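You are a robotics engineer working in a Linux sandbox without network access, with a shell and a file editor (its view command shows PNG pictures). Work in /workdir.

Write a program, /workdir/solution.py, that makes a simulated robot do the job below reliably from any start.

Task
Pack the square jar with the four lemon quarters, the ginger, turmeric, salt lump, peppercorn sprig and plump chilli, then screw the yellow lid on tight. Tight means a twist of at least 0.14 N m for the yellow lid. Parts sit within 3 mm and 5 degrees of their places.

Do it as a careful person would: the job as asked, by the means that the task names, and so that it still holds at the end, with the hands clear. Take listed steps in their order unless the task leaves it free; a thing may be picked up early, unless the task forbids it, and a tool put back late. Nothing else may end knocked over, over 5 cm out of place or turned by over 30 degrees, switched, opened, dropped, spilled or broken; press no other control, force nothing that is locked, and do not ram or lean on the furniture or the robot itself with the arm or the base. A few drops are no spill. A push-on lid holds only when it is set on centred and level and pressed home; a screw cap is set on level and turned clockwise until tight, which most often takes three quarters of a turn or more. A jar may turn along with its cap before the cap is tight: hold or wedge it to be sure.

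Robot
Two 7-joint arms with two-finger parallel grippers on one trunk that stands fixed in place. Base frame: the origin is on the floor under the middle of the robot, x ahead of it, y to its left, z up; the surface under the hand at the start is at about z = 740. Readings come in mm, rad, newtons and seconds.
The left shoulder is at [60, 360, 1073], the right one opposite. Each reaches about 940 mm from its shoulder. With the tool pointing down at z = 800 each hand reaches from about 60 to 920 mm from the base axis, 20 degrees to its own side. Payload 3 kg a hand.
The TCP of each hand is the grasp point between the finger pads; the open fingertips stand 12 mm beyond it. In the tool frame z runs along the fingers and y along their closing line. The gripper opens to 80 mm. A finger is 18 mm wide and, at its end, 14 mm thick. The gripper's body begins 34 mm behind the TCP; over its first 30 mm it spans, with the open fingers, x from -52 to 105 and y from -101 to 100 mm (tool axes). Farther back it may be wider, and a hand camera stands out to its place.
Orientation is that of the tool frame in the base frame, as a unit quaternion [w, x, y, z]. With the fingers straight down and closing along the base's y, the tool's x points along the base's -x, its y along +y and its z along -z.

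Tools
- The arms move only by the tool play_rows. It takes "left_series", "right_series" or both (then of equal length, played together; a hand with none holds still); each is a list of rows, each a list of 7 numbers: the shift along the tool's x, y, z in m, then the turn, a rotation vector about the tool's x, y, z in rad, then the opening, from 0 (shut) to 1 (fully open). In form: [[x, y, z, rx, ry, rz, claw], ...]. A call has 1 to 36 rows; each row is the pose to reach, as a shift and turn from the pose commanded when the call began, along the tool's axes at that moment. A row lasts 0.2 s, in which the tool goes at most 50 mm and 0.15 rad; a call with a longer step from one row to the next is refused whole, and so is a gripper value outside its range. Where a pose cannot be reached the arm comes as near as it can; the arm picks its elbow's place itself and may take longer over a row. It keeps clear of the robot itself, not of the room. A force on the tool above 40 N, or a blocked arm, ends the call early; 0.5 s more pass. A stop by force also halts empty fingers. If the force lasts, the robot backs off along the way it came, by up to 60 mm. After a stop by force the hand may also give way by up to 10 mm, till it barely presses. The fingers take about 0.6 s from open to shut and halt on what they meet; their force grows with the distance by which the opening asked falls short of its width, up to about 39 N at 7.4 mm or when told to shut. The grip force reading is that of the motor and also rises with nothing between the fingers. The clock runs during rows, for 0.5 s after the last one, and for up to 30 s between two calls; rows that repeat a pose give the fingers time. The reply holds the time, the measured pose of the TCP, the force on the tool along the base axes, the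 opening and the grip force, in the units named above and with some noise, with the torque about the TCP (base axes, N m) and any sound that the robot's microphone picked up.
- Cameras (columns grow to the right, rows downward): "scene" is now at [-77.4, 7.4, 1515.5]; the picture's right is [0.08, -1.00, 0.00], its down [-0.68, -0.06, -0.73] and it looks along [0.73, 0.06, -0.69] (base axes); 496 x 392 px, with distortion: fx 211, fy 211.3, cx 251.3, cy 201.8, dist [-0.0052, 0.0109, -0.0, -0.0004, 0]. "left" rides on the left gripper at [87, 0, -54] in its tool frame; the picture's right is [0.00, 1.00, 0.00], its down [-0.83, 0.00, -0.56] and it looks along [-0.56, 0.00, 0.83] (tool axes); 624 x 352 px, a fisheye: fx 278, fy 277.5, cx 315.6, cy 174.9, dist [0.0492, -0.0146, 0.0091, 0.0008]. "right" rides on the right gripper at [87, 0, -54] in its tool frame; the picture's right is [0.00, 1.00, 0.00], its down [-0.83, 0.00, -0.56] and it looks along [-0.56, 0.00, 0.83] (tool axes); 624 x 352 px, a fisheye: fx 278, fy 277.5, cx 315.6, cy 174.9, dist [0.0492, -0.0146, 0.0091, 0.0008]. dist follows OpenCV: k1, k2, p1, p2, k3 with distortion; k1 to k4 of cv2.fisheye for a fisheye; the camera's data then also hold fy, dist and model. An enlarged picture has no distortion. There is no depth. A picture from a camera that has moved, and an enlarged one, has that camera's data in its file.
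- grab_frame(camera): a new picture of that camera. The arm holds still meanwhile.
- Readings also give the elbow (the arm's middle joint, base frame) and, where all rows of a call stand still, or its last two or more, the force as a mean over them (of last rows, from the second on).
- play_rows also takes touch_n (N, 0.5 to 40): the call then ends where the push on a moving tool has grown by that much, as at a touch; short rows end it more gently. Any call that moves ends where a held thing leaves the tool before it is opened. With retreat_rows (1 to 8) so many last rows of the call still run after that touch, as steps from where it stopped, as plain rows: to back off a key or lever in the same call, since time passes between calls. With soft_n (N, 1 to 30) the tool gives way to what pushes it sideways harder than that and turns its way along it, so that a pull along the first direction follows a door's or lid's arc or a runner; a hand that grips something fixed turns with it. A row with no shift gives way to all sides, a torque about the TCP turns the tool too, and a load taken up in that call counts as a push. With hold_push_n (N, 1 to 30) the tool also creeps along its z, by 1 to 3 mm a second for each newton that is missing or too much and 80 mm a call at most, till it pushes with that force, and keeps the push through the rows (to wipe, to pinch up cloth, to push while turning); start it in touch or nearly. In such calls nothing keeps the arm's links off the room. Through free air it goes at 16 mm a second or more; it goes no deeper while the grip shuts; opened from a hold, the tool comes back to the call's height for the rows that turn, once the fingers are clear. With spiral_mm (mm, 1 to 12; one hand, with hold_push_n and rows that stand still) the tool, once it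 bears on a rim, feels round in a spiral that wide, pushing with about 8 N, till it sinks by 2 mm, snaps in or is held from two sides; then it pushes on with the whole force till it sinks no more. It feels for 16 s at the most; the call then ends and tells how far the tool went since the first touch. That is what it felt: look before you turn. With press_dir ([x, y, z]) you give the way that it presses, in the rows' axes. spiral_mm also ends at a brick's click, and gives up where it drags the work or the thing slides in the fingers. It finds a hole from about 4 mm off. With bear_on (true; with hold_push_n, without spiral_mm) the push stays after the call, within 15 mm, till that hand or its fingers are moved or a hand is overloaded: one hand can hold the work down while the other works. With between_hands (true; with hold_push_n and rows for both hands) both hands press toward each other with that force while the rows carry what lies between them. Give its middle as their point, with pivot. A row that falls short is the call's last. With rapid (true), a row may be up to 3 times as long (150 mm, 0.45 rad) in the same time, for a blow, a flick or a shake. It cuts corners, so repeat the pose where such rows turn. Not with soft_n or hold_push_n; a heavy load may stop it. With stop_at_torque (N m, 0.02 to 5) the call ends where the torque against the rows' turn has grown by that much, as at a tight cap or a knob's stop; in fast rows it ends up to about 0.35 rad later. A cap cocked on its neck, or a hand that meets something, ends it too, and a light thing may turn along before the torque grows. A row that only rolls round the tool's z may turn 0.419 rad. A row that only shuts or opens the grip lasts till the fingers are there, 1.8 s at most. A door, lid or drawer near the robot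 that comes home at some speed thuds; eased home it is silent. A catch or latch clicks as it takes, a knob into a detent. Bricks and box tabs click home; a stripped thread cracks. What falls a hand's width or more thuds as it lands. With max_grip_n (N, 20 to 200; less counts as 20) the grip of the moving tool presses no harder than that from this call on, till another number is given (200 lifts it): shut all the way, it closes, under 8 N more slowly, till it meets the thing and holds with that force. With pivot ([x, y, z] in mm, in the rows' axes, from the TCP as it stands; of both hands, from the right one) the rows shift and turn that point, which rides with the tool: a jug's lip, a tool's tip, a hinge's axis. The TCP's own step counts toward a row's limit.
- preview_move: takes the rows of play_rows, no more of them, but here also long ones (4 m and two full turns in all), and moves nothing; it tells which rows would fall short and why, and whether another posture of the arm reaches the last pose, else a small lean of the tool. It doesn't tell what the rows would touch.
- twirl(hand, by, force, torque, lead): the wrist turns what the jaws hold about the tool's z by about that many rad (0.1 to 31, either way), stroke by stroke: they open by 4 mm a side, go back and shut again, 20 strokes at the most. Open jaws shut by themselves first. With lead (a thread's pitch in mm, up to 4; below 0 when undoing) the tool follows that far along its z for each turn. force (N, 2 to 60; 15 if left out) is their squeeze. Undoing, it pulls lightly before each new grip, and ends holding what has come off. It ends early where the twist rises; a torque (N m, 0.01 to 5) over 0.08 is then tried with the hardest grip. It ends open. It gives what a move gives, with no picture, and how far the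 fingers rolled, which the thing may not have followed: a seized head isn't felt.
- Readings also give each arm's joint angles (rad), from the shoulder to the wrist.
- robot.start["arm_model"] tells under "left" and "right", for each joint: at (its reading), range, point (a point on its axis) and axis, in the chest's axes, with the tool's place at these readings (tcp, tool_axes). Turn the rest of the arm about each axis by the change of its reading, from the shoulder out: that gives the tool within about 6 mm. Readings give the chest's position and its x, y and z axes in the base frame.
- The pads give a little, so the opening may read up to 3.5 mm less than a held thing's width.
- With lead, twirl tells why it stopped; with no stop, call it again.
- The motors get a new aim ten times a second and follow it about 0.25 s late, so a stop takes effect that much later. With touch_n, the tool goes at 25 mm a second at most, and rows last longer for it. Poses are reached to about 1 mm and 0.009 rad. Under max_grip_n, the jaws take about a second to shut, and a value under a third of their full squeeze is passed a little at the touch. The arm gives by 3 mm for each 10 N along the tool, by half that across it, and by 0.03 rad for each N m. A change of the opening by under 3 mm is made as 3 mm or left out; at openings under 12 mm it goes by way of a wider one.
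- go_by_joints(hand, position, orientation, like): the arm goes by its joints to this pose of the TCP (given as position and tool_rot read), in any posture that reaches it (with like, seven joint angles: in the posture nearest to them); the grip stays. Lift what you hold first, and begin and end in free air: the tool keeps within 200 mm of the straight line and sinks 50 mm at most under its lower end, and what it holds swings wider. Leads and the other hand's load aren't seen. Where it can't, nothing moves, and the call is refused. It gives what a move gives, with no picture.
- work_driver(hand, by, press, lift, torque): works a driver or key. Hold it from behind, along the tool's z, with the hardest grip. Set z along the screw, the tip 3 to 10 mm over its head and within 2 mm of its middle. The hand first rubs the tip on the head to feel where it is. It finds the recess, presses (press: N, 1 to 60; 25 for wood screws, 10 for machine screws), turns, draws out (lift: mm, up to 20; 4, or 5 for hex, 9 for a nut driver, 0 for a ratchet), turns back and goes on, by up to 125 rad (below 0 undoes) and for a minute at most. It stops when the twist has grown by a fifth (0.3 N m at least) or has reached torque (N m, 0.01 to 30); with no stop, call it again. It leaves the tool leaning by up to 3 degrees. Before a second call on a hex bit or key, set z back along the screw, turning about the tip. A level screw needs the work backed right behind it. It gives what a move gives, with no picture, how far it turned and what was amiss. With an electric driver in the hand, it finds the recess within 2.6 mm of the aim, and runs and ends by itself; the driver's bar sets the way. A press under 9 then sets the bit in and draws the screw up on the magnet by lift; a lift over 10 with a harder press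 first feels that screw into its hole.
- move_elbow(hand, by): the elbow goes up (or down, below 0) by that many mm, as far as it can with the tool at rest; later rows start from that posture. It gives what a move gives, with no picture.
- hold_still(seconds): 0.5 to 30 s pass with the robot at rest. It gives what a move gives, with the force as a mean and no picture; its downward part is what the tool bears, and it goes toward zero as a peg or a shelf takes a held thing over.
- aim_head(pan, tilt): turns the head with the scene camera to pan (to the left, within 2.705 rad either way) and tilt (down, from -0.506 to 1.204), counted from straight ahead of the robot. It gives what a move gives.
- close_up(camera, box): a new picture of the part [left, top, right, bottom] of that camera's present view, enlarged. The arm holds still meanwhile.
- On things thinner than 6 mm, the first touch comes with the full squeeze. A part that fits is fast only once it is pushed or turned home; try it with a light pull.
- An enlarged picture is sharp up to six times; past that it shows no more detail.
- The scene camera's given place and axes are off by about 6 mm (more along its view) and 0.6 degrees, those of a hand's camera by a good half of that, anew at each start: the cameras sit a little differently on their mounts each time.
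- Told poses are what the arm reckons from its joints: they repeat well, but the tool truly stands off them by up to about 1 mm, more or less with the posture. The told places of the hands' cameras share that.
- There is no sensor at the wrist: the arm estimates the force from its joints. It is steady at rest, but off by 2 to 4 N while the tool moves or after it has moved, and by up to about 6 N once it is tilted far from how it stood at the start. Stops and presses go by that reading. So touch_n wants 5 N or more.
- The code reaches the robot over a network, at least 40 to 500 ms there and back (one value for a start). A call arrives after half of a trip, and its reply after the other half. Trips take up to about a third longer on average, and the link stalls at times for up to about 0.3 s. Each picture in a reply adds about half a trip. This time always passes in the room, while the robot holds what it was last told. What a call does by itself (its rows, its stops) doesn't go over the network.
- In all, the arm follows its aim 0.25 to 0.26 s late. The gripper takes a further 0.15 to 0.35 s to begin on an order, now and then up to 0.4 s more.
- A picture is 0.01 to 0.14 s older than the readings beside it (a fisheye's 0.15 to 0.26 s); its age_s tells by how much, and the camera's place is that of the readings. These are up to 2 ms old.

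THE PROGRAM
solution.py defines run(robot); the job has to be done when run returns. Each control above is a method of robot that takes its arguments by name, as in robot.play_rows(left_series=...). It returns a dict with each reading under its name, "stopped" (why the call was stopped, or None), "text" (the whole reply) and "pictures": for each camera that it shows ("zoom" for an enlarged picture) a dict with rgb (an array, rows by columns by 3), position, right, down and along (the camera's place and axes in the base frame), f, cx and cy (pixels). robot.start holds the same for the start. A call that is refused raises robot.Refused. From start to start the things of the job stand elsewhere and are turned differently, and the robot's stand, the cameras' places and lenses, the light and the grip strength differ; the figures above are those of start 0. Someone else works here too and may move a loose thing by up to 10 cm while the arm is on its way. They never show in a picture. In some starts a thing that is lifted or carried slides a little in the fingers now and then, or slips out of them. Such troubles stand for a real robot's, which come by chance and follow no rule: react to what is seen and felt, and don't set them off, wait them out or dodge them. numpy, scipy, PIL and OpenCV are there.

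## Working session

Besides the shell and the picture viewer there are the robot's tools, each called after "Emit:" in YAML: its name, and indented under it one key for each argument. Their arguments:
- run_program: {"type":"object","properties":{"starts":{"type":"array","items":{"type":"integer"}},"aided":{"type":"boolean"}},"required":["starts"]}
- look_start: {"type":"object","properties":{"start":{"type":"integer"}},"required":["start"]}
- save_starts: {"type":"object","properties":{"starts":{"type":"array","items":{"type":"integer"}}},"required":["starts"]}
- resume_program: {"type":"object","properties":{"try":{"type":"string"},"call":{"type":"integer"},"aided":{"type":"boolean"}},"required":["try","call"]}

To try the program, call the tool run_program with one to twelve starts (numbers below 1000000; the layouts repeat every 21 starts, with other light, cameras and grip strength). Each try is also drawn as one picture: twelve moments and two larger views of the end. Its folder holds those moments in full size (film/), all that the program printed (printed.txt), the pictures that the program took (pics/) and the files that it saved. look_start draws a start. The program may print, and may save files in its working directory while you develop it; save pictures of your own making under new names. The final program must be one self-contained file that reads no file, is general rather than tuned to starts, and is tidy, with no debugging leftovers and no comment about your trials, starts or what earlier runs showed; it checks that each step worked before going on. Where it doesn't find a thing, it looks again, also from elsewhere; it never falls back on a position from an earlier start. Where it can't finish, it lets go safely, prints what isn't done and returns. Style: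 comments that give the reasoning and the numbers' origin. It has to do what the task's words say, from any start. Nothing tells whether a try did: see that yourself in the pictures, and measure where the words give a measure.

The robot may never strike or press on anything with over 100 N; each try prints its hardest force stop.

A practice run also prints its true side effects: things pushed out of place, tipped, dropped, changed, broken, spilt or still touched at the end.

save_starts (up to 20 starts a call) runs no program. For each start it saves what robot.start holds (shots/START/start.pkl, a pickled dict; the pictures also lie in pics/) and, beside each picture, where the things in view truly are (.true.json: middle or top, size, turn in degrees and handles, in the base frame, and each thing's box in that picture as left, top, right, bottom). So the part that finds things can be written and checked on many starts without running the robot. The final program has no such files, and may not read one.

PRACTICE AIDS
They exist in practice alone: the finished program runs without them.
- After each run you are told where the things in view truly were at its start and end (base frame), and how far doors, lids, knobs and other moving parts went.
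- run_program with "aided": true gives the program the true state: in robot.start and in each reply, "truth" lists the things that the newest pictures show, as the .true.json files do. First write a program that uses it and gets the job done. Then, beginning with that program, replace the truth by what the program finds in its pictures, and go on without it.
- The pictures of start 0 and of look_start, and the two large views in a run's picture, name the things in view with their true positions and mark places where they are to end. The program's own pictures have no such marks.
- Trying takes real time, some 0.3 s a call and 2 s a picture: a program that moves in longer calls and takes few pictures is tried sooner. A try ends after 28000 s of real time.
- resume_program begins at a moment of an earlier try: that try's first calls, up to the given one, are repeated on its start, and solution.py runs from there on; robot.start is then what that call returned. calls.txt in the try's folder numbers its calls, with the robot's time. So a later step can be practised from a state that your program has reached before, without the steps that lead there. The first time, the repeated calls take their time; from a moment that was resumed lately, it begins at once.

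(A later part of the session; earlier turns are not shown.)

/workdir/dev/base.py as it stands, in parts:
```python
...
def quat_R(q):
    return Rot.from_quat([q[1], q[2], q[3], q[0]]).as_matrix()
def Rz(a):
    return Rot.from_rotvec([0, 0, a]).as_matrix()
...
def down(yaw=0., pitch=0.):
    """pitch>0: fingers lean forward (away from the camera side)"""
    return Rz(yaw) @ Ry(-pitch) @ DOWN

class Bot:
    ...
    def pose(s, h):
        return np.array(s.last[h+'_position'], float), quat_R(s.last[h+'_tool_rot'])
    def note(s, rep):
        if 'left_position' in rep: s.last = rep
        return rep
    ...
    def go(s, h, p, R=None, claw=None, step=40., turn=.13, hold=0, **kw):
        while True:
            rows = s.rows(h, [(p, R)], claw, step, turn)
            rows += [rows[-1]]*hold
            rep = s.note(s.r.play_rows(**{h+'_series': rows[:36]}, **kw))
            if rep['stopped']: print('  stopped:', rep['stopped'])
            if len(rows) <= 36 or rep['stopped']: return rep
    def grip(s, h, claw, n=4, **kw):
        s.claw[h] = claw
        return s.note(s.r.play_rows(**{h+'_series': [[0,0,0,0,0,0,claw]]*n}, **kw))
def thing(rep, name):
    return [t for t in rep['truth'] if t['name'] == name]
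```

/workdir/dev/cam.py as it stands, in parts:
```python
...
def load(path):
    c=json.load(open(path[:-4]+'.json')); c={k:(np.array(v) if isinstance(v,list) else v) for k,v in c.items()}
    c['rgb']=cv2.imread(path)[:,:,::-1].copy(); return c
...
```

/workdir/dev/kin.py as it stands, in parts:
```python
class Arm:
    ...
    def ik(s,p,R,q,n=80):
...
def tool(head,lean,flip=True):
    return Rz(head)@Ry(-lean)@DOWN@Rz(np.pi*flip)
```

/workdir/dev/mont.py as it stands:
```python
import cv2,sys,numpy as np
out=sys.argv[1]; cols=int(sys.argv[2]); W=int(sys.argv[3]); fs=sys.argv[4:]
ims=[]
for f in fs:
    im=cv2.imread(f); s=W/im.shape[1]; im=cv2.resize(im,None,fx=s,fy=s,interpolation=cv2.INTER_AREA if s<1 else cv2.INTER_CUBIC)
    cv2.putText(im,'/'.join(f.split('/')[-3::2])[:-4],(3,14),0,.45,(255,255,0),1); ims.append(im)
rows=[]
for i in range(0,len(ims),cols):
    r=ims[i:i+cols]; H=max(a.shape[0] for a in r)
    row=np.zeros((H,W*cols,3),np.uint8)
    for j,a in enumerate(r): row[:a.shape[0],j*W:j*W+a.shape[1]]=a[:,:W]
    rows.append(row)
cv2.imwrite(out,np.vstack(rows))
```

View /workdir/pics/a.png

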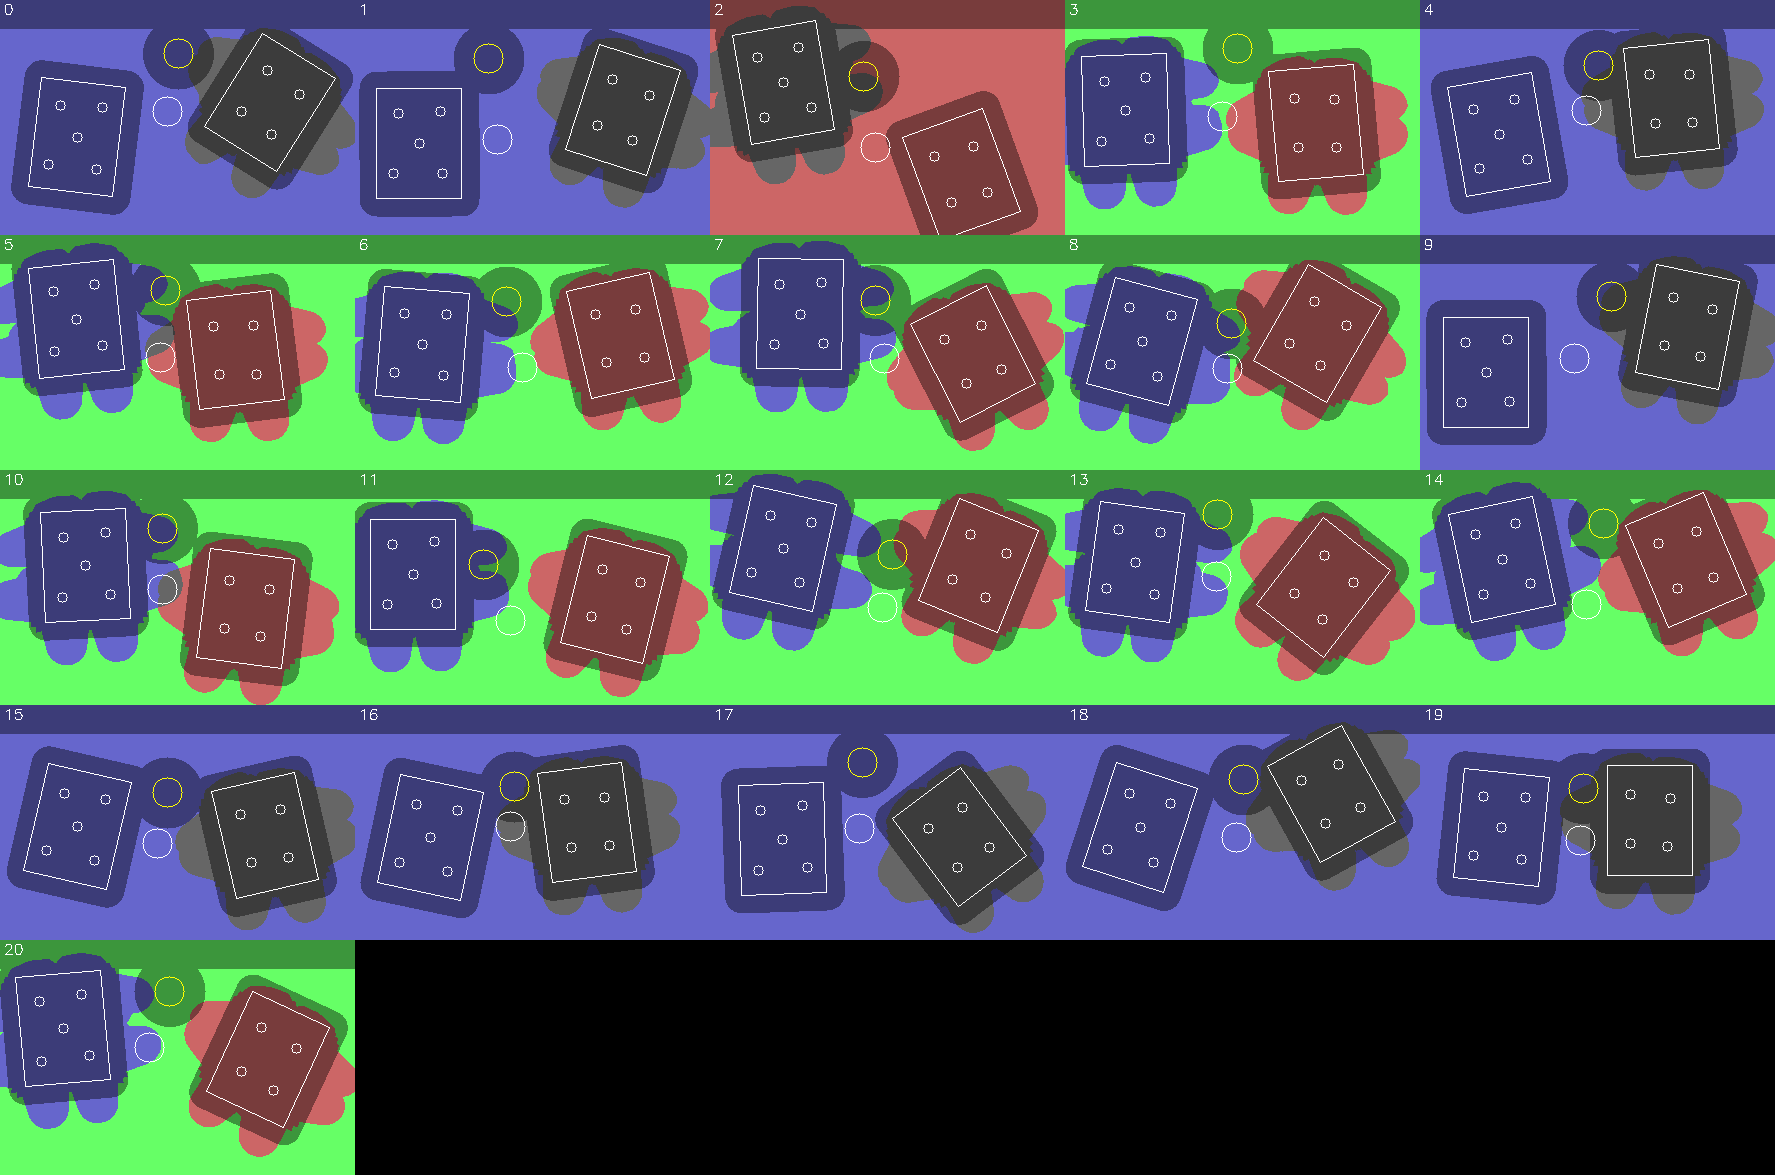

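```bash
cd /workdir; cat > dev/e1.py <<'E'
def brief(tag,r,h):
    t=r['text'].split('\n'); keys=('time_s','left_','right_','chest','head','left j','right j')
    extra=[l for l in t if not l.startswith(keys)]
    print(tag,r['time_s'],r[h+'_position'],'F',r[h+'_force'],'w',r[h+'_gripper_width'],r[h+'_gripper_force'],'q',np.round(r[h+'_joint angles'],2).tolist(),extra)
def run(robot):
    b = Bot(robot); T=robot.start['truth']
    jar = np.array(thing(robot.start,'square jar')[0]['centre'])
    for h,sg in (('left',1),('right',-1)):
        p,R=b.pose(h)
        b.go(h,p,R@Rz(sg*1.6))
        r=b.go(h,[600,100+sg*300,1000],tool(0,0.3)); brief('flip',r,h)
    for h,names,hd_rel in (('left',['lemon quarter'],-20),('right',['turmeric finger','rock salt lump','peppercorn sprig','plump chilli'],35)):
      for n in names:
        for t in thing(robot.start,n):
            p=np.array(t['centre'],float); hd=np.radians(t['yaw']+45 if 'salt' not in n else 0)
            lean=np.radians({'peppercorn sprig':40,'plump chilli':20}.get(n,10))
            R=tool(hd,lean); p[2]=750+12*np.cos(lean)+9*np.sin(lean)+1.5
            print('==',n,p)
            up=p+[-70,0,0]; up[2]=930
            b.go(h,up,R,claw=.6)
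            r=b.go(h,p+[-30,0,40],R); brief('above',r,h)
            robot.grab_frame(camera=h)
            r=b.go(h,p+[0,0,15],R,step=15)
            r=b.go(h,p-[0,0,4],R,step=5,touch_n=8); brief('down',r,h)
            r=b.go(h,b.pose(h)[0]+[0,0,2.5],R); brief('up',r,h)
            r=b.grip(h,0,n=1,max_grip_n=20); brief('grip',r,h)
            r=b.go(h,up,R); brief('lift',r,h)
            Rr=tool(np.radians(hd_rel),np.radians(82))
            q=np.array([jar[0],jar[1],868+16])
            r=b.go(h,q+[0,0,30]-40*Rr[:,2],Rr); brief('pre',r,h)
            robot.grab_frame(camera=h)
            r=b.go(h,q+[0,0,25],Rr,step=20)
            r=b.go(h,q,Rr,step=10); brief('at',r,h)
            robot.grab_frame(camera=h)
            robot.close_up(camera='scene',box=[215,160,270,215])
            r=b.grip(h,.5,n=4); brief('open',r,h)
            robot.grab_frame(camera=h)
            b.go(h,q+[0,0,60]-40*Rr[:,2],Rr)
      if h=='left': b.go(h,[600,350,1000],tool(0,.3))
E
cat dev/base.py dev/kin.py dev/e1.py > solution.py
```

```text
(no output)
```

Emit:
run_program:
  starts: [0]
  aided: true

```text
start 0: the program ran to its end; ended at 227 s after 141 calls; force stops 0; side effects: none; picture: runs/006_start0/film.png
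truly, at the start (base frame, mm): square jar middle [752.0, 125.0, 804.0], turned -89.0 degrees; lemon quarter middle [719.0, 388.0, 759.0], turned -87.0 degrees; lemon quarter middle [670.0, 325.0, 759.0], turned -62.0 degrees; lemon quarter middle [798.0, 333.0, 759.0], turned -70.0 degrees; lemon quarter middle [752.0, 273.0, 759.0], turned -95.0 degrees; ginger knob middle [745.0, -6.0, 759.0], turned -57.0 degrees; turmeric finger middle [740.0, -90.0, 758.0], turned -42.0 degrees; rock salt lump middle [804.0, -56.0, 759.0], turned -132.0 degrees; peppercorn sprig middle [868.0, -17.0, 757.0], turned -47.0 degrees; plump chilli middle [858.0, -113.0, 757.0], turned -50.0 degrees; yellow lid middle [637.0, 146.0, 748.0], turned -103.0 degrees; spice board middle [805.0, -55.0, 745.0], turned -97.0 degrees; lemon board middle [739.0, 334.0, 745.0], turned -122.0 degrees
truly, at the end (base frame, mm): square jar middle [752.0, 125.0, 804.0], turned -89.0 degrees; lemon quarter middle [767.0, 169.0, 749.0], turned -15.0 degrees; lemon quarter middle [730.0, 161.0, 749.0], turned -56.0 degrees; lemon quarter middle [713.0, 224.0, 749.0], turned -160.0 degrees; lemon quarter middle [689.0, 153.0, 744.0], turned 105.0 degrees; ginger knob middle [747.0, -5.0, 759.0], turned -57.0 degrees; turmeric finger middle [776.0, 61.0, 745.0], turned 98.0 degrees; rock salt lump middle [735.0, 74.0, 750.0], turned -150.0 degrees; peppercorn sprig middle [776.0, 88.0, 748.0], turned -12.0 degrees; plump chilli middle [742.0, 87.0, 766.0], turned -54.0 degrees; yellow lid middle [637.0, 146.0, 748.0], turned -103.0 degrees; spice board middle [806.0, -54.0, 745.0], turned -97.0 degrees; lemon board middle [740.0, 334.0, 745.0], turned -122.0 degrees
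8 [837.8, -17.2, 807.6] F [-0.4, 0.0, 0.2] w 48.2 0.1 q [-0.08, 1.41, 0.96, 1.06, -1.85, 0.8, -1.84] []
down 183.9 [868.4, -17.0, 765.3] F [-3.0, -2.6, 4.0] w 48.0 0.0 q [0.12, 1.64, 0.98, 0.61, -1.78, 0.72, -2.05] []
up 185.0 [867.9, -17.1, 765.4] F [-2.1, -1.0, 0.5] w 48.2 0.0 q [0.12, 1.64, 0.98, 0.61, -1.77, 0.74, -2.04] []
grip 187.7 [867.6, -17.0, 765.2] F [-2.0, -0.1, -0.5] w 13.2 18.1 q [0.12, 1.64, 0.98, 0.61, -1.77, 0.74, -2.04] []
lift 189.8 [798.7, -17.4, 930.1] F [-0.7, -0.5, -1.2] w 13.2 18.4 q [-0.2, 1.08, 0.98, 1.4, -1.67, 0.86, -1.78] []
pre 192.3 [736.7, 75.2, 922.5] F [-0.6, -1.2, -1.2] w 13.2 18.4 q [-0.18, 1.08, 0.94, 1.54, -2.86, 0.54, -0.99] ['right hand out of reach, approached as far as the arm can: row 7 (row 7: joint 5 at its end (1 is at the shoulder); short by 14.0 mm and 0.087 rad)']
at 195.3 [738.0, 81.3, 920.2] F [-0.3, -0.6, -1.0] w 13.2 18.0 q [-0.06, 1.0, 0.8, 1.51, -2.86, 0.52, -0.84] ['right hand out of reach, approached as far as the arm can: row 1 (row 1: joint 5 at its end (1 is at the shoulder); short by 5.0 mm and 0.017 rad)']
open 198.7 [737.8, 81.5, 920.2] F [-0.1, -0.5, -1.1] w 40.3 0.1 q [-0.06, 1.0, 0.8, 1.51, -2.86, 0.52, -0.84] ['heard: thud']
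== plump chilli [ 858.         -113.          765.85449274]
above 205.0 [828.1, -113.1, 805.4] F [-1.1, -0.9, -1.8] w 48.2 0.1 q [-0.09, 1.18, 0.64, 1.18, -1.04, 0.77, -2.22] []
down 209.1 [859.3, -113.2, 764.7] F [-0.6, -0.9, 3.8] w 48.2 0.1 q [0.01, 1.38, 0.63, 0.85, -1.0, 0.8, -2.35] []
up 210.3 [858.7, -113.5, 764.5] F [0.5, -0.6, 1.5] w 48.2 0.1 q [0.01, 1.39, 0.63, 0.85, -1.0, 0.81, -2.35] []
grip 213.6 [858.9, -113.0, 764.6] F [-1.4, -0.3, -1.3] w 13.7 18.7 q [0.02, 1.39, 0.63, 0.84, -0.99, 0.82, -2.36] []
lift 215.7 [787.8, -112.5, 929.2] F [-1.0, 0.4, -0.6] w 13.7 18.2 q [-0.21, 0.86, 0.75, 1.46, -0.96, 0.84, -2.19] []
pre 218.5 [731.7, 64.6, 921.3] F [-0.6, -1.3, -1.2] w 13.7 18.6 q [-0.19, 1.04, 0.92, 1.57, -2.85, 0.5, -0.96] ['right hand out of reach, approached as far as the arm can: row 9 (row 9: joint 5 at its end (1 is at the shoulder); short by 17.0 mm and 0.087 rad)']
at 221.5 [733.4, 71.1, 919.9] F [-0.7, -2.4, -0.9] w 13.7 19.0 q [-0.26, 1.17, 1.05, 1.56, -2.85, 0.53, -1.13] ['right hand out of reach, approached as far as the arm can: row 1 (row 1: joint 5 at its end (1 is at the shoulder); short by 5.0 mm and 0.017 rad)']
open 224.9 [733.4, 71.2, 919.9] F [-0.6, -2.0, -0.4] w 39.6 0.1 q [-0.26, 1.17, 1.05, 1.56, -2.85, 0.53, -1.13] ['heard: thud']
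```

```bash
cd /workdir; cut -c1-330 runs/006_start0/printed.txt | head -32
```

```text
flip 7.0 [600.6, 400.8, 1000.3] F [-2.7, 2.8, -0.6] w 79.9 0.0 q [0.38, -0.04, -0.46, 2.41, 0.02, 0.47, -3.24] []
flip 14.2 [599.8, -200.4, 1000.2] F [0.2, 0.7, -0.5] w 79.9 0.0 q [-0.0, 0.03, 0.3, 2.33, -0.19, 0.5, -2.7] []
== lemon quarter [719.         388.         764.88052664]
above 19.3 [688.6, 388.7, 804.5] F [0.3, -0.1, -0.7] w 48.0 0.1 q [-0.84, 0.84, 0.78, 1.94, -0.81, 0.58, -3.46] []
  stopped: stopped in row 4 (left hand): the force on the tool changed by as much as was asked; the commanded pose now lies on the row's line, as far along as the tool got
down 23.9 [719.3, 387.7, 763.6] F [-0.3, 1.4, 0.4] w 48.0 0.0 q [-0.75, 0.98, 0.72, 1.78, -0.83, 0.59, -3.47] ["stopped in row 4 (left hand): the force on the tool changed by as much as was asked; the commanded pose now lies on the row's line, as far along as the tool got"]
up 25.7 [719.0, 387.2, 764.8] F [-0.1, -1.2, 0.0] w 48.0 0.1 q [-0.74, 0.98, 0.72, 1.77, -0.83, 0.61, -3.48] []
grip 28.4 [719.2, 387.1, 765.8] F [-0.5, -0.5, 1.9] w 14.9 18.9 q [-0.74, 0.98, 0.72, 1.78, -0.83, 0.6, -3.48] []
lift 30.5 [647.9, 389.5, 929.3] F [-1.5, 1.5, -0.9] w 14.6 18.9 q [-1.22, 0.65, 1.19, 2.12, -0.71, 0.74, -3.5] []
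pre 34.0 [704.3, 178.9, 921.0] F [-1.6, 0.9, 0.4] w 14.6 18.0 q [-1.13, 1.73, 1.39, 2.08, -2.85, 0.62, -1.99] ['left hand out of reach, approached as far as the arm can: row 9 (row 9: joint 2, 5 at its end (1 is at the shoulder); short by 17.0 mm and 0.087 rad)']
at 36.8 [709.5, 174.8, 920.7] F [-1.4, 0.8, -1.1] w 14.6 18.4 q [-1.11, 1.73, 1.4, 2.06, -2.85, 0.62, -1.99] ['left hand out of reach, approached as far as the arm can: row 1 (row 1: joint 2, 5 at its end (1 is at the shoulder); short by 7.0 mm and 0.035 rad)']
open 40.3 [709.3, 174.8, 920.7] F [-1.5, 0.8, -0.9] w 39.6 0.2 q [-1.11, 1.73, 1.4, 2.06, -2.85, 0.62, -1.99] ['heard: thud']
== lemon quarter [670.         325.         764.88052664]
above 46.6 [641.1, 325.2, 804.7] F [-2.3, -0.8, -0.4] w 47.8 0.0 q [-1.13, 1.18, 1.2, 2.08, -1.49, 0.93, -2.55] []
  stopped: stopped in row 4 (left hand): the force on the tool changed by as much as was asked; the commanded pose now lies on the row's line, as far along as the tool got
down 51.0 [670.6, 324.7, 763.6] F [-2.4, 0.7, 1.2] w 47.8 0.7 q [-1.03, 1.26, 1.12, 1.94, -1.53, 0.9, -2.57] ["stopped in row 4 (left hand): the force on the tool changed by as much as was asked; the commanded pose now lies on the row's line, as far along as the tool got"]
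up 52.1 [670.7, 325.0, 765.6] F [-1.4, 1.4, 1.0] w 47.8 0.1 q [-1.03, 1.26, 1.12, 1.94, -1.52, 0.91, -2.57] []
grip 55.1 [670.7, 324.8, 766.5] F [-0.7, 0.9, 2.5] w 14.6 18.7 q [-1.03, 1.26, 1.13, 1.94, -1.52, 0.91, -2.57] []
lift 57.1 [599.9, 325.3, 928.9] F [-1.5, 1.9, -1.6] w 14.4 18.7 q [-1.37, 1.03, 1.51, 2.26, -1.26, 1.03, -2.6] []
pre 60.0 [694.4, 172.3, 921.8] F [-0.8, 0.8, 0.7] w 14.4 19.0 q [-1.13, 1.72, 1.4, 2.14, -2.86, 0.74, -1.92] ['left hand out of reach, approached as far as the arm can: row 9 (row 9: joint 2, 5 at its end (1 is at the shoulder); short by 18.0 mm and 0.105 rad)']
at 63.0 [699.9, 169.4, 921.6] F [-1.6, 0.4, 0.1] w 14.4 18.0 q [-1.11, 1.72, 1.4, 2.12, -2.85, 0.72, -1.92] ['left hand out of reach, approached as far as the arm can: row 1 (row 1: joint 2, 5 at its end (1 is at the shoulder); short by 6.0 mm and 0.017 rad)']
open 66.4 [699.8, 169.3, 921.6] F [-1.7, 0.4, 0.3] w 40.6 0.0 q [-1.11, 1.72, 1.4, 2.12, -2.86, 0.72, -1.92] ['heard: thud']
== lemon quarter [798.         333.         764.88052664]
above 72.5 [769.0, 333.3, 804.8] F [-1.5, 1.3, -1.7] w 48.5 0.1 q [-0.86, 1.35, 1.19, 1.57, -1.37, 1.03, -2.93] []
down 76.5 [798.9, 333.2, 763.4] F [-0.6, 2.8, 4.9] w 48.5 0.1 q [-0.74, 1.43, 1.14, 1.38, -1.36, 1.0, -3.01] []
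up 77.7 [798.4, 332.9, 763.5] F [-1.1, 1.9, 1.4] w 48.5 0.0 q [-0.74, 1.43, 1.13, 1.39, -1.36, 1.0, -3.01] []
grip 80.6 [798.5, 332.8, 764.7] F [-0.1, 1.2, 2.9] w 15.1 17.5 q [-0.74, 1.43, 1.13, 1.39, -1.36, 1.0, -3.0] []
lift 82.7 [728.5, 332.1, 929.1] F [-0.5, 1.4, 0.2] w 14.9 17.9 q [-1.03, 1.16, 1.38, 1.78, -1.24, 1.16, -2.91] []
pre 85.4 [718.0, 172.2, 923.2] F [-0.2, 1.8, 0.9] w 14.9 17.1 q [-1.08, 1.73, 1.41, 2.05, -2.86, 0.67, -1.93] ['left hand out of reach, approached as far as the arm can: row 9 (row 9: joint 2, 5 at its end (1 is at the shoulder); short by 14.0 mm and 0.087 rad)']
at 88.3 [721.4, 168.3, 922.1] F [-0.6, 2.0, 0.1] w 14.9 17.0 q [-1.06, 1.73, 1.41, 2.03, -2.86, 0.67, -1.93] ['left hand out of reach, approached as far as the arm can: row 1 (row 1: joint 2, 5 at its end (1 is at the shoulder); short by 8.0 mm and 0.035 rad)']
open 91.8 [721.4, 168.5, 922.4] F [-0.6, 2.2, -0.1] w 40.1 0.0 q [-1.07, 1.73, 1.41, 2.03, -2.86, 0.67, -1.93] ['heard: thud']
== lemon quarter [752.         273.         764.88052664]
```

```bash
cd /workdir; cat > dev/e1.py <<'E'
def brief(tag,r,h):
    t=r['text'].split('\n'); keys=('time_s','left_','right_','chest','head','left j','right j')
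    extra=[l for l in t if not l.startswith(keys)]
    print(tag,r['time_s'],r[h+'_position'],'F',r[h+'_force'],'w',r[h+'_gripper_width'],r[h+'_gripper_force'],'q',np.round(r[h+'_joint angles'],2).tolist(),extra)
def quat(R):
    x,y,z,w=Rot.from_matrix(R).as_quat(); return [float(w),float(x),float(y),float(z)]
def run(robot):
    b = Bot(robot); d=robot.start; log=[]
    A={h:Arm(d['arm_model'][h],np.array(d['chest position'])) for h in ('left','right')}
    jar = np.array(thing(robot.start,'square jar')[0]['centre'])
    def joints(h,p,R,q):
        q,e=A[h].ik(np.array(p,float),R,q)
        try:
            r=b.note(robot.go_by_joints(hand=h,position=[float(x) for x in p],orientation=quat(R),like=q.tolist())); print(' want',np.round(q,2),round(e,1)); brief('gbj',r,h)
        except robot.Refused as x: print('refused',x)
    for h,sg in (('left',1),('right',-1)):
        joints(h,[620,100+sg*200,1000],tool(0,.3),[0,0,0,2,0,.6,-2.9])
    for h,sg,it in (('left',1,[720,380,765]),('right',-1,[760,-90,765])):
        it=np.array(it,float)
        for hd in (-60,-30,0,30,60,90):
            R=tool(0,.1); Rr=tool(np.radians(-sg*hd),np.radians(80)); q=np.array([jar[0],jar[1],890])
            rows=b.rows(h,[(it+[0,0,100],R),(it,R),(it+[0,0,170],R),(q+[0,0,50],tool(np.radians(-sg*hd),.4)),(q+[0,0,50],Rr),(q,Rr)],step=400,turn=3)
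            t=time.time(); r=robot.preview_move(**{h+'_series':rows}); print(h,hd,r['text'],list(r.keys()),round(time.time()-t,2))
        for hd in (-10,70):
            R=tool(0,.1); Rr=tool(np.radians(-sg*hd),np.radians(80)); q=np.array([jar[0],jar[1],890])
            for p,RR in [(it+[0,0,100],R),(it+[0,0,30],R),(it+[0,0,170],R),(q+[0,0,50],tool(np.radians(-sg*hd),.4)),(q+[0,0,50],Rr),(q,Rr),(q+[0,0,100],Rr)]:
                q0=b.last[h+'_joint angles']; p0=b.pose(h)
                r=b.go(h,p,RR); brief('go',r,h); log.append((h,q0,p0,p,RR,r[h+'_joint angles']))
            joints(h,[620,100+sg*200,1000],tool(0,.3),[0,0,0,2,0,.6,-2.9])
    pickle.dump(log,open('log.pkl','wb'))
E
cat dev/base.py dev/kin.py dev/e1.py > solution.py
```

```text
(no output)
```

Emit:
run_program:
  starts: [0]
  aided: true

```text
start 0: the program ran to its end; ended at 85 s after 46 calls; force stops 0; side effects: none; picture: runs/007_start0/film.png
truly, at the start (base frame, mm): square jar middle [752.0, 125.0, 804.0], turned -89.0 degrees; lemon quarter middle [719.0, 388.0, 759.0], turned -87.0 degrees; lemon quarter middle [670.0, 325.0, 759.0], turned -62.0 degrees; lemon quarter middle [798.0, 333.0, 759.0], turned -70.0 degrees; lemon quarter middle [752.0, 273.0, 759.0], turned -95.0 degrees; ginger knob middle [745.0, -6.0, 759.0], turned -57.0 degrees; turmeric finger middle [740.0, -90.0, 758.0], turned -42.0 degrees; rock salt lump middle [804.0, -56.0, 759.0], turned -132.0 degrees; peppercorn sprig middle [868.0, -17.0, 757.0], turned -47.0 degrees; plump chilli middle [858.0, -113.0, 757.0], turned -50.0 degrees; yellow lid middle [637.0, 146.0, 748.0], turned -103.0 degrees; spice board middle [805.0, -55.0, 745.0], turned -97.0 degrees; lemon board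 middle [739.0, 334.0, 745.0], turned -122.0 degrees
truly, at the end (base frame, mm): square jar middle [752.0, 125.0, 804.0], turned -89.0 degrees; lemon quarter middle [719.0, 388.0, 759.0], turned -87.0 degrees; lemon quarter middle [670.0, 325.0, 759.0], turned -62.0 degrees; lemon quarter middle [798.0, 333.0, 759.0], turned -70.0 degrees; lemon quarter middle [752.0, 273.0, 759.0], turned -95.0 degrees; ginger knob middle [745.0, -6.0, 759.0], turned -57.0 degrees; turmeric finger middle [740.0, -90.0, 758.0], turned -42.0 degrees; rock salt lump middle [804.0, -56.0, 759.0], turned -132.0 degrees; peppercorn sprig middle [868.0, -17.0, 757.0], turned -47.0 degrees; plump chilli middle [858.0, -113.0, 757.0], turned -50.0 degrees; yellow lid middle [637.0, 146.0, 748.0], turned -103.0 degrees; lemon board middle [739.0, 334.0, 745.0], turned -122.0 degrees; spice board middle [805.0, -55.0, 745.0], turned -97.0 degrees
, 'truth', 'pictures'] 1.01
go 53.2 [759.7, -89.9, 864.1] F [-1.4, 1.4, -0.3] w 79.9 0.0 q [0.2, 0.84, 0.22, 1.39, -0.27, 0.85, -2.63] []
go 54.7 [760.2, -89.1, 795.0] F [-1.1, 0.3, 0.0] w 79.9 0.1 q [0.22, 0.96, 0.21, 1.35, -0.3, 0.76, -2.61] []
go 56.4 [759.0, -90.9, 935.4] F [-0.8, 0.4, -1.2] w 79.9 0.0 q [0.2, 0.73, 0.24, 1.39, -0.23, 0.95, -2.65] []
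go 58.7 [753.5, 125.0, 940.0] F [-0.4, -0.3, -1.5] w 79.9 0.0 q [0.62, 1.06, 0.09, 0.83, -0.44, 1.01, -2.12] []
go 60.6 [752.1, 125.2, 940.7] F [-0.9, 0.3, -0.9] w 79.9 0.1 q [0.88, 0.94, -0.31, 1.22, -0.94, 0.6, -1.5] ['right hand out of reach, approached as far as the arm can: row 5 (row 5: the arm would meet the other arm; short by 0.0 mm and 0.07 rad)']
go 63.0 [752.8, 124.8, 889.9] F [-0.1, -1.9, 0.1] w 79.9 0.1 q [0.99, 1.1, -0.41, 1.18, -1.56, 0.77, -0.84] []
go 64.6 [751.2, 125.3, 989.3] F [-1.1, -0.6, -1.6] w 79.9 0.1 q [1.01, 0.91, -0.42, 1.28, -1.54, 0.75, -0.96] []
 want [ 0.21  0.18  0.24  2.12 -0.31  0.6  -2.46] 0.3
gbj 67.7 [619.9, -100.0, 1000.2] F [1.0, 0.6, -0.7] w 79.9 0.1 q [0.24, 0.18, 0.22, 2.12, -0.3, 0.6, -2.47] []
go 69.9 [759.5, -90.2, 864.3] F [-0.3, 0.9, -0.4] w 79.9 0.1 q [0.21, 0.83, 0.22, 1.39, -0.25, 0.85, -2.63] []
go 71.5 [760.7, -90.2, 795.2] F [-0.8, 0.6, -0.2] w 79.9 0.1 q [0.22, 0.96, 0.2, 1.36, -0.29, 0.76, -2.61] []
go 73.2 [759.6, -89.8, 934.3] F [0.0, 0.8, -0.9] w 79.9 0.1 q [0.19, 0.74, 0.25, 1.38, -0.26, 0.96, -2.62] []
go 76.1 [751.5, 124.9, 941.3] F [-1.6, 0.5, 0.1] w 79.9 0.0 q [0.19, 1.13, 0.76, 0.95, -0.51, 0.92, -3.65] []
go 78.4 [750.6, 124.8, 941.1] F [-0.5, 0.2, 0.2] w 79.9 0.0 q [-0.26, 1.72, 1.45, 1.32, -1.23, 0.28, -3.63] ['right hand out of reach, approached as far as the arm can: row 7 (row 7: joint 2, 7 at its end (1 is at the shoulder); short by 2.0 mm and 0.105 rad)']
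go 79.6 [749.8, 124.5, 938.5] F [0.1, 0.3, 0.0] w 79.9 0.0 q [-0.26, 1.73, 1.46, 1.32, -1.23, 0.27, -3.64] ['right hand out of reach, approached as far as the arm can: row 1 (row 1: joint 2, 7 at its end (1 is at the shoulder); short by 23.0 mm and 0.105 rad)']
go 80.7 [748.3, 125.3, 947.2] F [-0.6, 0.3, -0.2] w 79.9 0.1 q [-0.26, 1.73, 1.46, 1.34, -1.24, 0.24, -3.63] ['right hand out of reach, approached as far as the arm can: row 1 (row 1: joint 2, 7 at its end (1 is at the shoulder); short by 17.0 mm and 0.07 rad)']
 want [ 0.21  0.18  0.24  2.12 -0.31  0.6  -2.46] 0.3
gbj 84.3 [620.1, -100.3, 1000.2] F [0.0, 1.0, -2.1] w 79.9 0.0 q [0.21, 0.18, 0.24, 2.12, -0.3, 0.59, -2.46] []
```

```bash
cd /workdir; cut -c1-420 runs/007_start0/printed.txt | sed 's/F \[[^]]*\] w [0-9.]* [0-9.]*//' | head -44
```

```text
 want [ 0.05  0.02  0.06  2.34 -0.07  0.48 -2.97] 0.0
gbj 5.2 [620.3, 300.6, 1000.0]  q [0.16, 0.02, -0.05, 2.34, -0.06, 0.49, -2.98] []
 want [ 0.21  0.18  0.24  2.12 -0.31  0.6  -2.46] 0.3
gbj 10.2 [619.9, -100.0, 999.7]  q [0.22, 0.18, 0.23, 2.12, -0.31, 0.6, -2.46] []
left -60 left hand would fall short: row 5, 6 (row 5: the arm would meet the other arm; short by 0.0 mm and 0.785 rad; no clear posture reaches the last pose from here; it does with the tool turned by [0.227, -0.14, 0.0] rad about the base axes) ['stopped', 'text', 'left hand would fall short', 'truth', 'pictures'] 1.4
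left -30 left hand would fall short: row 5, 6 (row 5: the arm would meet the other arm; short by 0.0 mm and 0.593 rad; another posture of the arm reaches the last pose) ['stopped', 'text', 'left hand would fall short', 'truth', 'pictures'] 1.04
left 0 every row is in reach ['stopped', 'text', 'every row is in reach', 'truth', 'pictures'] 1.04
left 30 left hand would fall short: row 5, 6 (row 5: joint 2, 5 at its end (1 is at the shoulder); short by 1.0 mm and 0.105 rad; another posture of the arm reaches the last pose) ['stopped', 'text', 'left hand would fall short', 'truth', 'pictures'] 1.17
left 60 left hand would fall short: row 5, 6 (row 5: joint 2, 7 at its end (1 is at the shoulder); short by 1.0 mm and 0.14 rad; another posture of the arm reaches the last pose) ['stopped', 'text', 'left hand would fall short', 'truth', 'pictures'] 1.03
left 90 left hand would fall short: row 4, 5, 6 (row 4: joint 2, 7 at its end (1 is at the shoulder); short by 43.0 mm and 0.262 rad; another posture of the arm reaches the last pose) ['stopped', 'text', 'left hand would fall short', 'truth', 'pictures'] 0.91
go 14.7 [720.0, 380.1, 866.3]  q [-0.06, 0.56, 0.04, 1.87, -0.02, 0.61, -3.16] []
go 16.2 [720.2, 379.9, 794.0]  q [-0.07, 0.7, 0.04, 1.84, -0.04, 0.5, -3.14] []
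go 18.2 [720.6, 379.2, 935.3]  q [-0.07, 0.44, 0.04, 1.85, -0.02, 0.76, -3.15] []
go 20.5 [751.1, 126.0, 939.7]  q [0.42, 0.56, -0.09, 1.74, -0.32, 0.52, -2.36] []
go 23.1 [751.7, 123.9, 940.4]  q [1.48, 1.68, -1.5, 1.99, -0.34, -0.37, -1.13] []
go 24.4 [752.5, 125.4, 889.8]  q [1.47, 1.72, -1.33, 1.95, 0.18, -0.35, -1.58] []
go 26.0 [752.1, 125.3, 989.6]  q [1.48, 1.48, -1.4, 2.03, 0.02, -0.35, -1.66] []
 want [ 0.05  0.02  0.06  2.34 -0.07  0.48 -2.97] 0.0
gbj 30.3 [620.0, 300.1, 999.6]  q [0.14, 0.02, -0.04, 2.34, -0.07, 0.48, -2.97] []
go 32.4 [720.0, 379.5, 865.5]  q [-0.06, 0.56, 0.03, 1.86, -0.03, 0.62, -3.16] []
go 33.7 [720.3, 379.9, 795.3]  q [-0.07, 0.7, 0.04, 1.84, -0.04, 0.5, -3.15] []
go 35.4 [719.4, 379.8, 934.2]  q [-0.07, 0.44, 0.04, 1.85, -0.03, 0.75, -3.16] []
go 39.2 [753.0, 124.3, 940.3]  q [-0.64, 1.15, 1.25, 1.58, -0.93, 0.92, -3.65] []
go 41.1 [749.8, 123.2, 939.9]  q [-0.86, 1.72, 1.55, 1.73, -1.34, 0.76, -3.64] ['left hand out of reach, approached as far as the arm can: row 5 (row 5: joint 2, 7 at its end (1 is at the shoulder); short by 2.0 mm and 0.14 rad)']
go 42.2 [750.0, 122.1, 938.2]  q [-0.87, 1.73, 1.54, 1.74, -1.35, 0.73, -3.64] ['left hand out of reach, approached as far as the arm can: row 1 (row 1: joint 2, 7 at its end (1 is at the shoulder); short by 11.0 mm and 0.105 rad)']
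go 44.1 [748.3, 121.9, 942.2]  q [-0.88, 1.72, 1.53, 1.75, -1.34, 0.69, -3.64] ['left hand out of reach, approached as far as the arm can: row 1 (row 1: joint 2, 7 at its end (1 is at the shoulder); short by 9.0 mm and 0.105 rad)']
 want [ 0.05  0.02  0.06  2.34 -0.07  0.48 -2.97] 0.0
gbj 48.3 [620.0, 300.6, 999.9]  q [0.01, 0.02, 0.1, 2.34, -0.07, 0.49, -2.98] []
right -60 right hand would fall short: row 4, 5, 6 (row 4: the arm is stretched; short by 59.0 mm and 0.297 rad; no clear posture reaches the last pose from here) ['stopped', 'text', 'right hand would fall short', 'truth', 'pictures'] 1.4
right -30 right hand would fall short: row 4, 5, 6 (row 4: the arm is stretched; short by 12.0 mm and 0.035 rad; another posture of the arm reaches the last pose) ['stopped', 'text', 'right hand would fall short', 'truth', 'pictures'] 1.16
right 0 every row is in reach ['stopped', 'text', 'every row is in reach', 'truth', 'pictures'] 0.36
right 30 right hand would fall short: row 5, 6 (row 5: joint 6 at its end (1 is at the shoulder); short by 1.0 mm and 0.105 rad; no clear posture reaches the last pose from here; it does with the tool turned by [0.035, 0.017, 0.262] rad about the base axes) ['stopped', 'text', 'right hand would fall short', 'truth', 'pictures'] 0.95
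right 60 right hand would fall short: row 6 (row 6: joint 2, 7 at its end (1 is at the shoulder); short by 19.0 mm and 0.0 rad; another posture of the arm reaches the last pose) ['stopped', 'text', 'right hand would fall short', 'truth', 'pictures'] 1.05
right 90 right hand would fall short: row 4, 5, 6 (row 4: joint 7 at its end (1 is at the shoulder); short by 29.0 mm and 0.209 rad; another posture of the arm reaches the last pose) ['stopped', 'text', 'right hand would fall short', 'truth', 'pictures'] 1.01
go 53.2 [759.7, -89.9, 864.1]  q [0.2, 0.84, 0.22, 1.39, -0.27, 0.85, -2.63] []
go 54.7 [760.2, -89.1, 795.0]  q [0.22, 0.96, 0.21, 1.35, -0.3, 0.76, -2.61] []
go 56.4 [759.0, -90.9, 935.4]  q [0.2, 0.73, 0.24, 1.39, -0.23, 0.95, -2.65] []
go 58.7 [753.5, 125.0, 940.0]  q [0.62, 1.06, 0.09, 0.83, -0.44, 1.01, -2.12] []
go 60.6 [752.1, 125.2, 940.7]  q [0.88, 0.94, -0.31, 1.22, -0.94, 0.6, -1.5] ['right hand out of reach, approached as far as the arm can: row 5 (row 5: the arm would meet the other arm; short by 0.0 mm and 0.07 rad)']
go 63.0 [752.8, 124.8, 889.9]  q [0.99, 1.1, -0.41, 1.18, -1.56, 0.77, -0.84] []
go 64.6 [751.2, 125.3, 989.3]  q [1.01, 0.91, -0.42, 1.28, -1.54, 0.75, -0.96] []
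 want [ 0.21  0.18  0.24  2.12 -0.31  0.6  -2.46] 0.3
gbj 67.7 [619.9, -100.0, 1000.2]  q [0.24, 0.18, 0.22, 2.12, -0.3, 0.6, -2.47] []
go 69.9 [759.5, -90.2, 864.3]  q [0.21, 0.83, 0.22, 1.39, -0.25, 0.85, -2.63] []
```

```bash
cd /workdir/dev; cat > t.py <<'E'
exec(open('base.py').read()); exec(open('kin.py').read())
np.set_printoptions(precision=2,suppress=True,linewidth=160)
d=pickle.load(open(f'../shots/0/start.pkl','rb'))
A={h:Arm(d['arm_model'][h],np.array(d['chest position'])) for h in ('left','right')}
log=pickle.load(open('../runs/007_start0/log.pkl','rb'))
for h,q0,(p0,R0),p,R,q1 in log:
    q=np.array(q0); w=Rot.from_matrix(R0.T@R).as_rotvec()
    for t in np.linspace(0,1,21)[1:]:
        q,e=A[h].ik(p0+(p-p0)*t,R0@Rot.from_rotvec(w*t).as_matrix(),q)
    print(h,np.array(q1),q-q1,round(e,1))
E
python3 t.py
```

```text
left [-0.07  0.56  0.04  1.87 -0.02  0.61 -3.16] [ 0.09  0.   -0.09 -0.    0.08  0.01 -0.05] 0.2
left [-0.07  0.7   0.04  1.84 -0.04  0.5  -3.14] [ 0.01 -0.   -0.01  0.    0.02  0.   -0.01] 0.0
left [-0.07  0.44  0.04  1.85 -0.02  0.76 -3.15] [-0.01 -0.    0.01  0.01 -0.01 -0.01 -0.  ] 0.0
left [ 0.42  0.56 -0.09  1.74 -0.32  0.52 -2.36] [ 0.    0.    0.   -0.    0.01  0.   -0.01] 0.2
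left [ 1.49  1.68 -1.5   1.99 -0.34 -0.37 -1.13] [ 0.    0.02 -0.01 -0.   -0.02  0.    0.03] 0.7
left [ 1.47  1.72 -1.33  1.95  0.18 -0.35 -1.58] [-0.   -0.02  0.02 -0.    0.08  0.   -0.09] 1.1
left [ 1.49  1.48 -1.4   2.03  0.02 -0.35 -1.66] [-0.   -0.02  0.02 -0.    0.04 -0.01 -0.05] 0.0
left [-0.06  0.56  0.03  1.86 -0.03  0.62 -3.16] [ 0.07 -0.   -0.08  0.    0.07 -0.   -0.04] 0.2
left [-0.07  0.7   0.04  1.84 -0.04  0.5  -3.15] [ 0.01 -0.   -0.01  0.    0.01  0.   -0.01] 0.0
left [-0.07  0.44  0.04  1.85 -0.03  0.75 -3.16] [-0.01 -0.    0.01 -0.   -0.   -0.    0.  ] 0.0
left [-0.64  1.15  1.25  1.58 -0.93  0.92 -3.65] [-0.02  0.05  0.05  0.   -0.07  0.04  0.03] 0.3
left [-0.86  1.72  1.55  1.73 -1.34  0.76 -3.64] [-0.06 -0.03 -0.02  0.09  0.25 -0.38  0.03] 112.4
left [-0.87  1.73  1.54  1.74 -1.35  0.73 -3.64] [-0.06 -0.04 -0.06  0.06  0.26 -0.39  0.02] 139.1
left [-0.88  1.72  1.53  1.75 -1.34  0.69 -3.64] [-0.04 -0.03  0.06  0.08  0.25 -0.28  0.02] 90.5
right [ 0.2   0.84  0.23  1.39 -0.27  0.85 -2.63] [ 0.01 -0.01 -0.01  0.    0.01 -0.   -0.  ] 0.0
right [ 0.22  0.96  0.21  1.35 -0.3   0.76 -2.61] [ 0.   -0.   -0.01  0.01  0.01 -0.01 -0.  ] 0.0
right [ 0.2   0.73  0.24  1.39 -0.23  0.95 -2.65] [-0.01  0.01  0.02 -0.01 -0.02  0.01  0.01] 0.0
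right [ 0.62  1.06  0.09  0.83 -0.44  1.01 -2.12] [ 0.01 -0.01 -0.02  0.02  0.02 -0.01 -0.  ] 0.0
right [ 0.89  0.94 -0.31  1.22 -0.94  0.6  -1.5 ] [ 0.27  0.14 -0.36  0.03 -0.4   0.04  0.59] 0.0
right [ 0.99  1.1  -0.41  1.18 -1.56  0.77 -0.84] [ 0.14  0.08 -0.26  0.01  0.23 -0.12 -0.01] 0.2
right [ 1.01  0.91 -0.42  1.28 -1.54  0.75 -0.96] [-0.  0. -0. -0.  0.  0.  0.] 0.0
right [ 0.21  0.83  0.22  1.39 -0.25  0.85 -2.63] [ 0.01 -0.   -0.02  0.    0.01 -0.    0.  ] 0.0
right [ 0.23  0.96  0.2   1.36 -0.29  0.76 -2.61] [ 0.   -0.   -0.01  0.01  0.01 -0.01 -0.  ] 0.0
right [ 0.19  0.73  0.25  1.38 -0.26  0.96 -2.62] [ 0.01  0.   -0.01 -0.    0.01  0.   -0.02] 0.0
right [ 0.19  1.13  0.76  0.95 -0.51  0.92 -3.65] [-0.03  0.03  0.07 -0.01 -0.08  0.01  0.03] 0.5
right [-0.26  1.72  1.45  1.32 -1.23  0.28 -3.63] [-0.01 -0.02  0.14  0.06  0.06 -0.11  0.01] 128.0
right [-0.26  1.73  1.46  1.32 -1.23  0.27 -3.64] [-0.   -0.03  0.13  0.05  0.06 -0.13  0.02] 178.1
right [-0.27  1.73  1.46  1.33 -1.24  0.24 -3.63] [-0.01 -0.03  0.15  0.04  0.06 -0.04  0.01] 82.3
```

```bash
cd /workdir; cat > dev/ex.py <<'E'
def brief(tag,r,h):
    t=r['text'].split('\n'); keys=('time_s','left_','right_','chest','head','left j','right j')
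    extra=[l for l in t if not l.startswith(keys)]
    R=quat_R(r[h+'_tool_rot'])
    print(tag,r['time_s'],r[h+'_position'],'yaw %.1f'%np.degrees(np.arctan2(R[1,0],R[0,0])),'F',r[h+'_force'],'T',r[h+'_ft_torque'],'w',r[h+'_gripper_width'],r[h+'_gripper_force'],extra or '')
def quat(R):
    x,y,z,w=Rot.from_matrix(R).as_quat(); return [float(w),float(x),float(y),float(z)]
def joints(b,A,h,p,R,q):
    q,e=A[h].ik(np.array(p,float),R,q)
    try:
        r=b.note(b.r.go_by_joints(hand=h,position=[float(x) for x in p],orientation=quat(R),like=q.tolist())); print(' want',np.round(q,2),round(e,1),r[h+'_joint angles']); brief('gbj',r,h)
    except b.r.Refused as x: print('refused',x)
E
cat > dev/e1.py <<'E'
def run(robot):
    b = Bot(robot); d=robot.start
    A={h:Arm(d['arm_model'][h],np.array(d['chest position'])) for h in ('left','right')}
    J=thing(d,'square jar')[0]; jar = np.array(J['centre']); lid=np.array(thing(d,'yellow lid')[0]['centre'])
    L,Rr='left','right'
    b.go(L,[lid[0],lid[1],900],down(0)); b.go(L,[lid[0],lid[1],790],down(0)); r=b.go(L,[lid[0],lid[1],754.5],down(0),step=10); brief('lid',r,L)
    r=b.grip(L,0,n=1,max_grip_n=25); brief('grip',r,L)
    robot.grab_frame(camera=L)
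    b.go(L,[lid[0],lid[1],920]); b.go(L,[jar[0],jar[1]+30,920],down(-np.pi/2))
    hd=np.radians(J['yaw']+180); Rh=tool(hd,np.radians(87)); ph=np.array([jar[0],jar[1],826])-Rh[:,2]*13
    joints(b,A,Rr,ph-Rh[:,2]*90+[0,0,90],Rh,[0.0,1.1,0.3,1.2,1.44,1.25,0.75])
    r=b.go(Rr,ph-Rh[:,2]*70,Rh); brief('hold0',r,Rr)
    r=b.go(Rr,ph,Rh,step=15); brief('hold1',r,Rr)
    r=b.grip(Rr,0,n=1,max_grip_n=200); brief('hold',r,Rr)
    robot.grab_frame(camera=Rr)
    r=b.go(L,[jar[0],jar[1],905],down(-np.pi/2)); brief('over',r,L)
    robot.close_up(camera='scene',box=[200,130,300,220])
    for a in (-60,-45,-30,30,45,60,90):
        print(a,robot.preview_move(left_series=b.rows(L,[([jar[0],jar[1],870],down(-np.pi/2)),([jar[0],jar[1],870],down(-np.pi/2+np.radians(a)))],step=400,turn=3))['text'])
E
cat dev/base.py dev/kin.py dev/ex.py dev/e1.py > solution.py
```

```text
(no output)
```

Emit:
run_program:
  starts: [0]
  aided: true

```text
start 0: the program ran to its end; ended at 29 s after 21 calls; force stops 0; side effects: pj jar is still touched; pj lid is still touched; picture: runs/008_start0/film.png
truly, at the start (base frame, mm): square jar middle [752.0, 125.0, 804.0], turned -89.0 degrees; lemon quarter middle [719.0, 388.0, 759.0], turned -87.0 degrees; lemon quarter middle [670.0, 325.0, 759.0], turned -62.0 degrees; lemon quarter middle [798.0, 333.0, 759.0], turned -70.0 degrees; lemon quarter middle [752.0, 273.0, 759.0], turned -95.0 degrees; ginger knob middle [745.0, -6.0, 759.0], turned -57.0 degrees; turmeric finger middle [740.0, -90.0, 758.0], turned -42.0 degrees; rock salt lump middle [804.0, -56.0, 759.0], turned -132.0 degrees; peppercorn sprig middle [868.0, -17.0, 757.0], turned -47.0 degrees; plump chilli middle [858.0, -113.0, 757.0], turned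 -50.0 degrees; yellow lid middle [637.0, 146.0, 748.0], turned -103.0 degrees; spice board middle [805.0, -55.0, 745.0], turned -97.0 degrees; lemon board middle [739.0, 334.0, 745.0], turned -122.0 degrees
truly, at the end (base frame, mm): square jar middle [753.0, 125.0, 804.0], turned -89.0 degrees; lemon quarter middle [719.0, 388.0, 759.0], turned -87.0 degrees; lemon quarter middle [670.0, 325.0, 759.0], turned -62.0 degrees; lemon quarter middle [798.0, 333.0, 759.0], turned -70.0 degrees; lemon quarter middle [752.0, 273.0, 759.0], turned -95.0 degrees; ginger knob middle [745.0, -6.0, 759.0], turned -57.0 degrees; turmeric finger middle [740.0, -90.0, 758.0], turned -42.0 degrees; yellow lid middle [752.0, 125.0, 899.0], turned 168.0 degrees; spice board middle [805.0, -55.0, 745.0], turned -97.0 degrees; lemon board middle [739.0, 334.0, 745.0], turned -122.0 degrees
lid 5.5 [637.2, 145.5, 754.2] yaw 180.0 F [-0.2, 0.5, -0.3] T [-0.1, -0.02, 0.1] w 79.9 0.1 
grip 7.7 [637.1, 145.7, 754.0] yaw 180.0 F [-0.3, 0.6, -0.6] T [-0.12, -0.04, 0.11] w 57.1 22.6 
 want [0.06 1.02 0.33 1.29 1.46 1.19 0.85] 0.1 [0.044, 1.028, 0.358, 1.286, 1.442, 1.171, 0.855]
gbj 17.0 [753.8, 22.1, 921.4] yaw 91.5 F [-1.2, 0.8, 0.5] T [-0.2, -0.06, -0.18] w 79.9 0.1 
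hold0 18.6 [753.0, 42.6, 830.1] yaw 93.8 F [-0.1, -0.2, 1.9] T [-0.33, -0.03, -0.17] w 79.9 0.1 
hold1 20.5 [752.2, 111.4, 826.6] yaw 92.7 F [-0.3, -0.8, 1.7] T [-0.29, -0.33, -0.12] w 79.9 0.1 
hold 22.8 [752.7, 111.7, 827.1] yaw 85.2 F [-1.2, -1.0, 2.1] T [-0.36, -0.17, -0.15] w 57.6 39.0 
over 24.5 [752.8, 125.1, 904.6] yaw 90.0 F [-1.5, 1.6, 0.5] T [-0.25, -0.21, 0.17] w 57.1 22.8 
-60 every row is in reach
-45 every row is in reach
-30 every row is in reach
30 every row is in reach
45 every row is in reach
60 every row is in reach
90 every row is in reach
```

```bash
cd /workdir; python3 dev/mont.py pics/a.png 3 600 $(ls runs/008_start0/pics/*.png | grep -v 000_)
```

```text
(no output)
```

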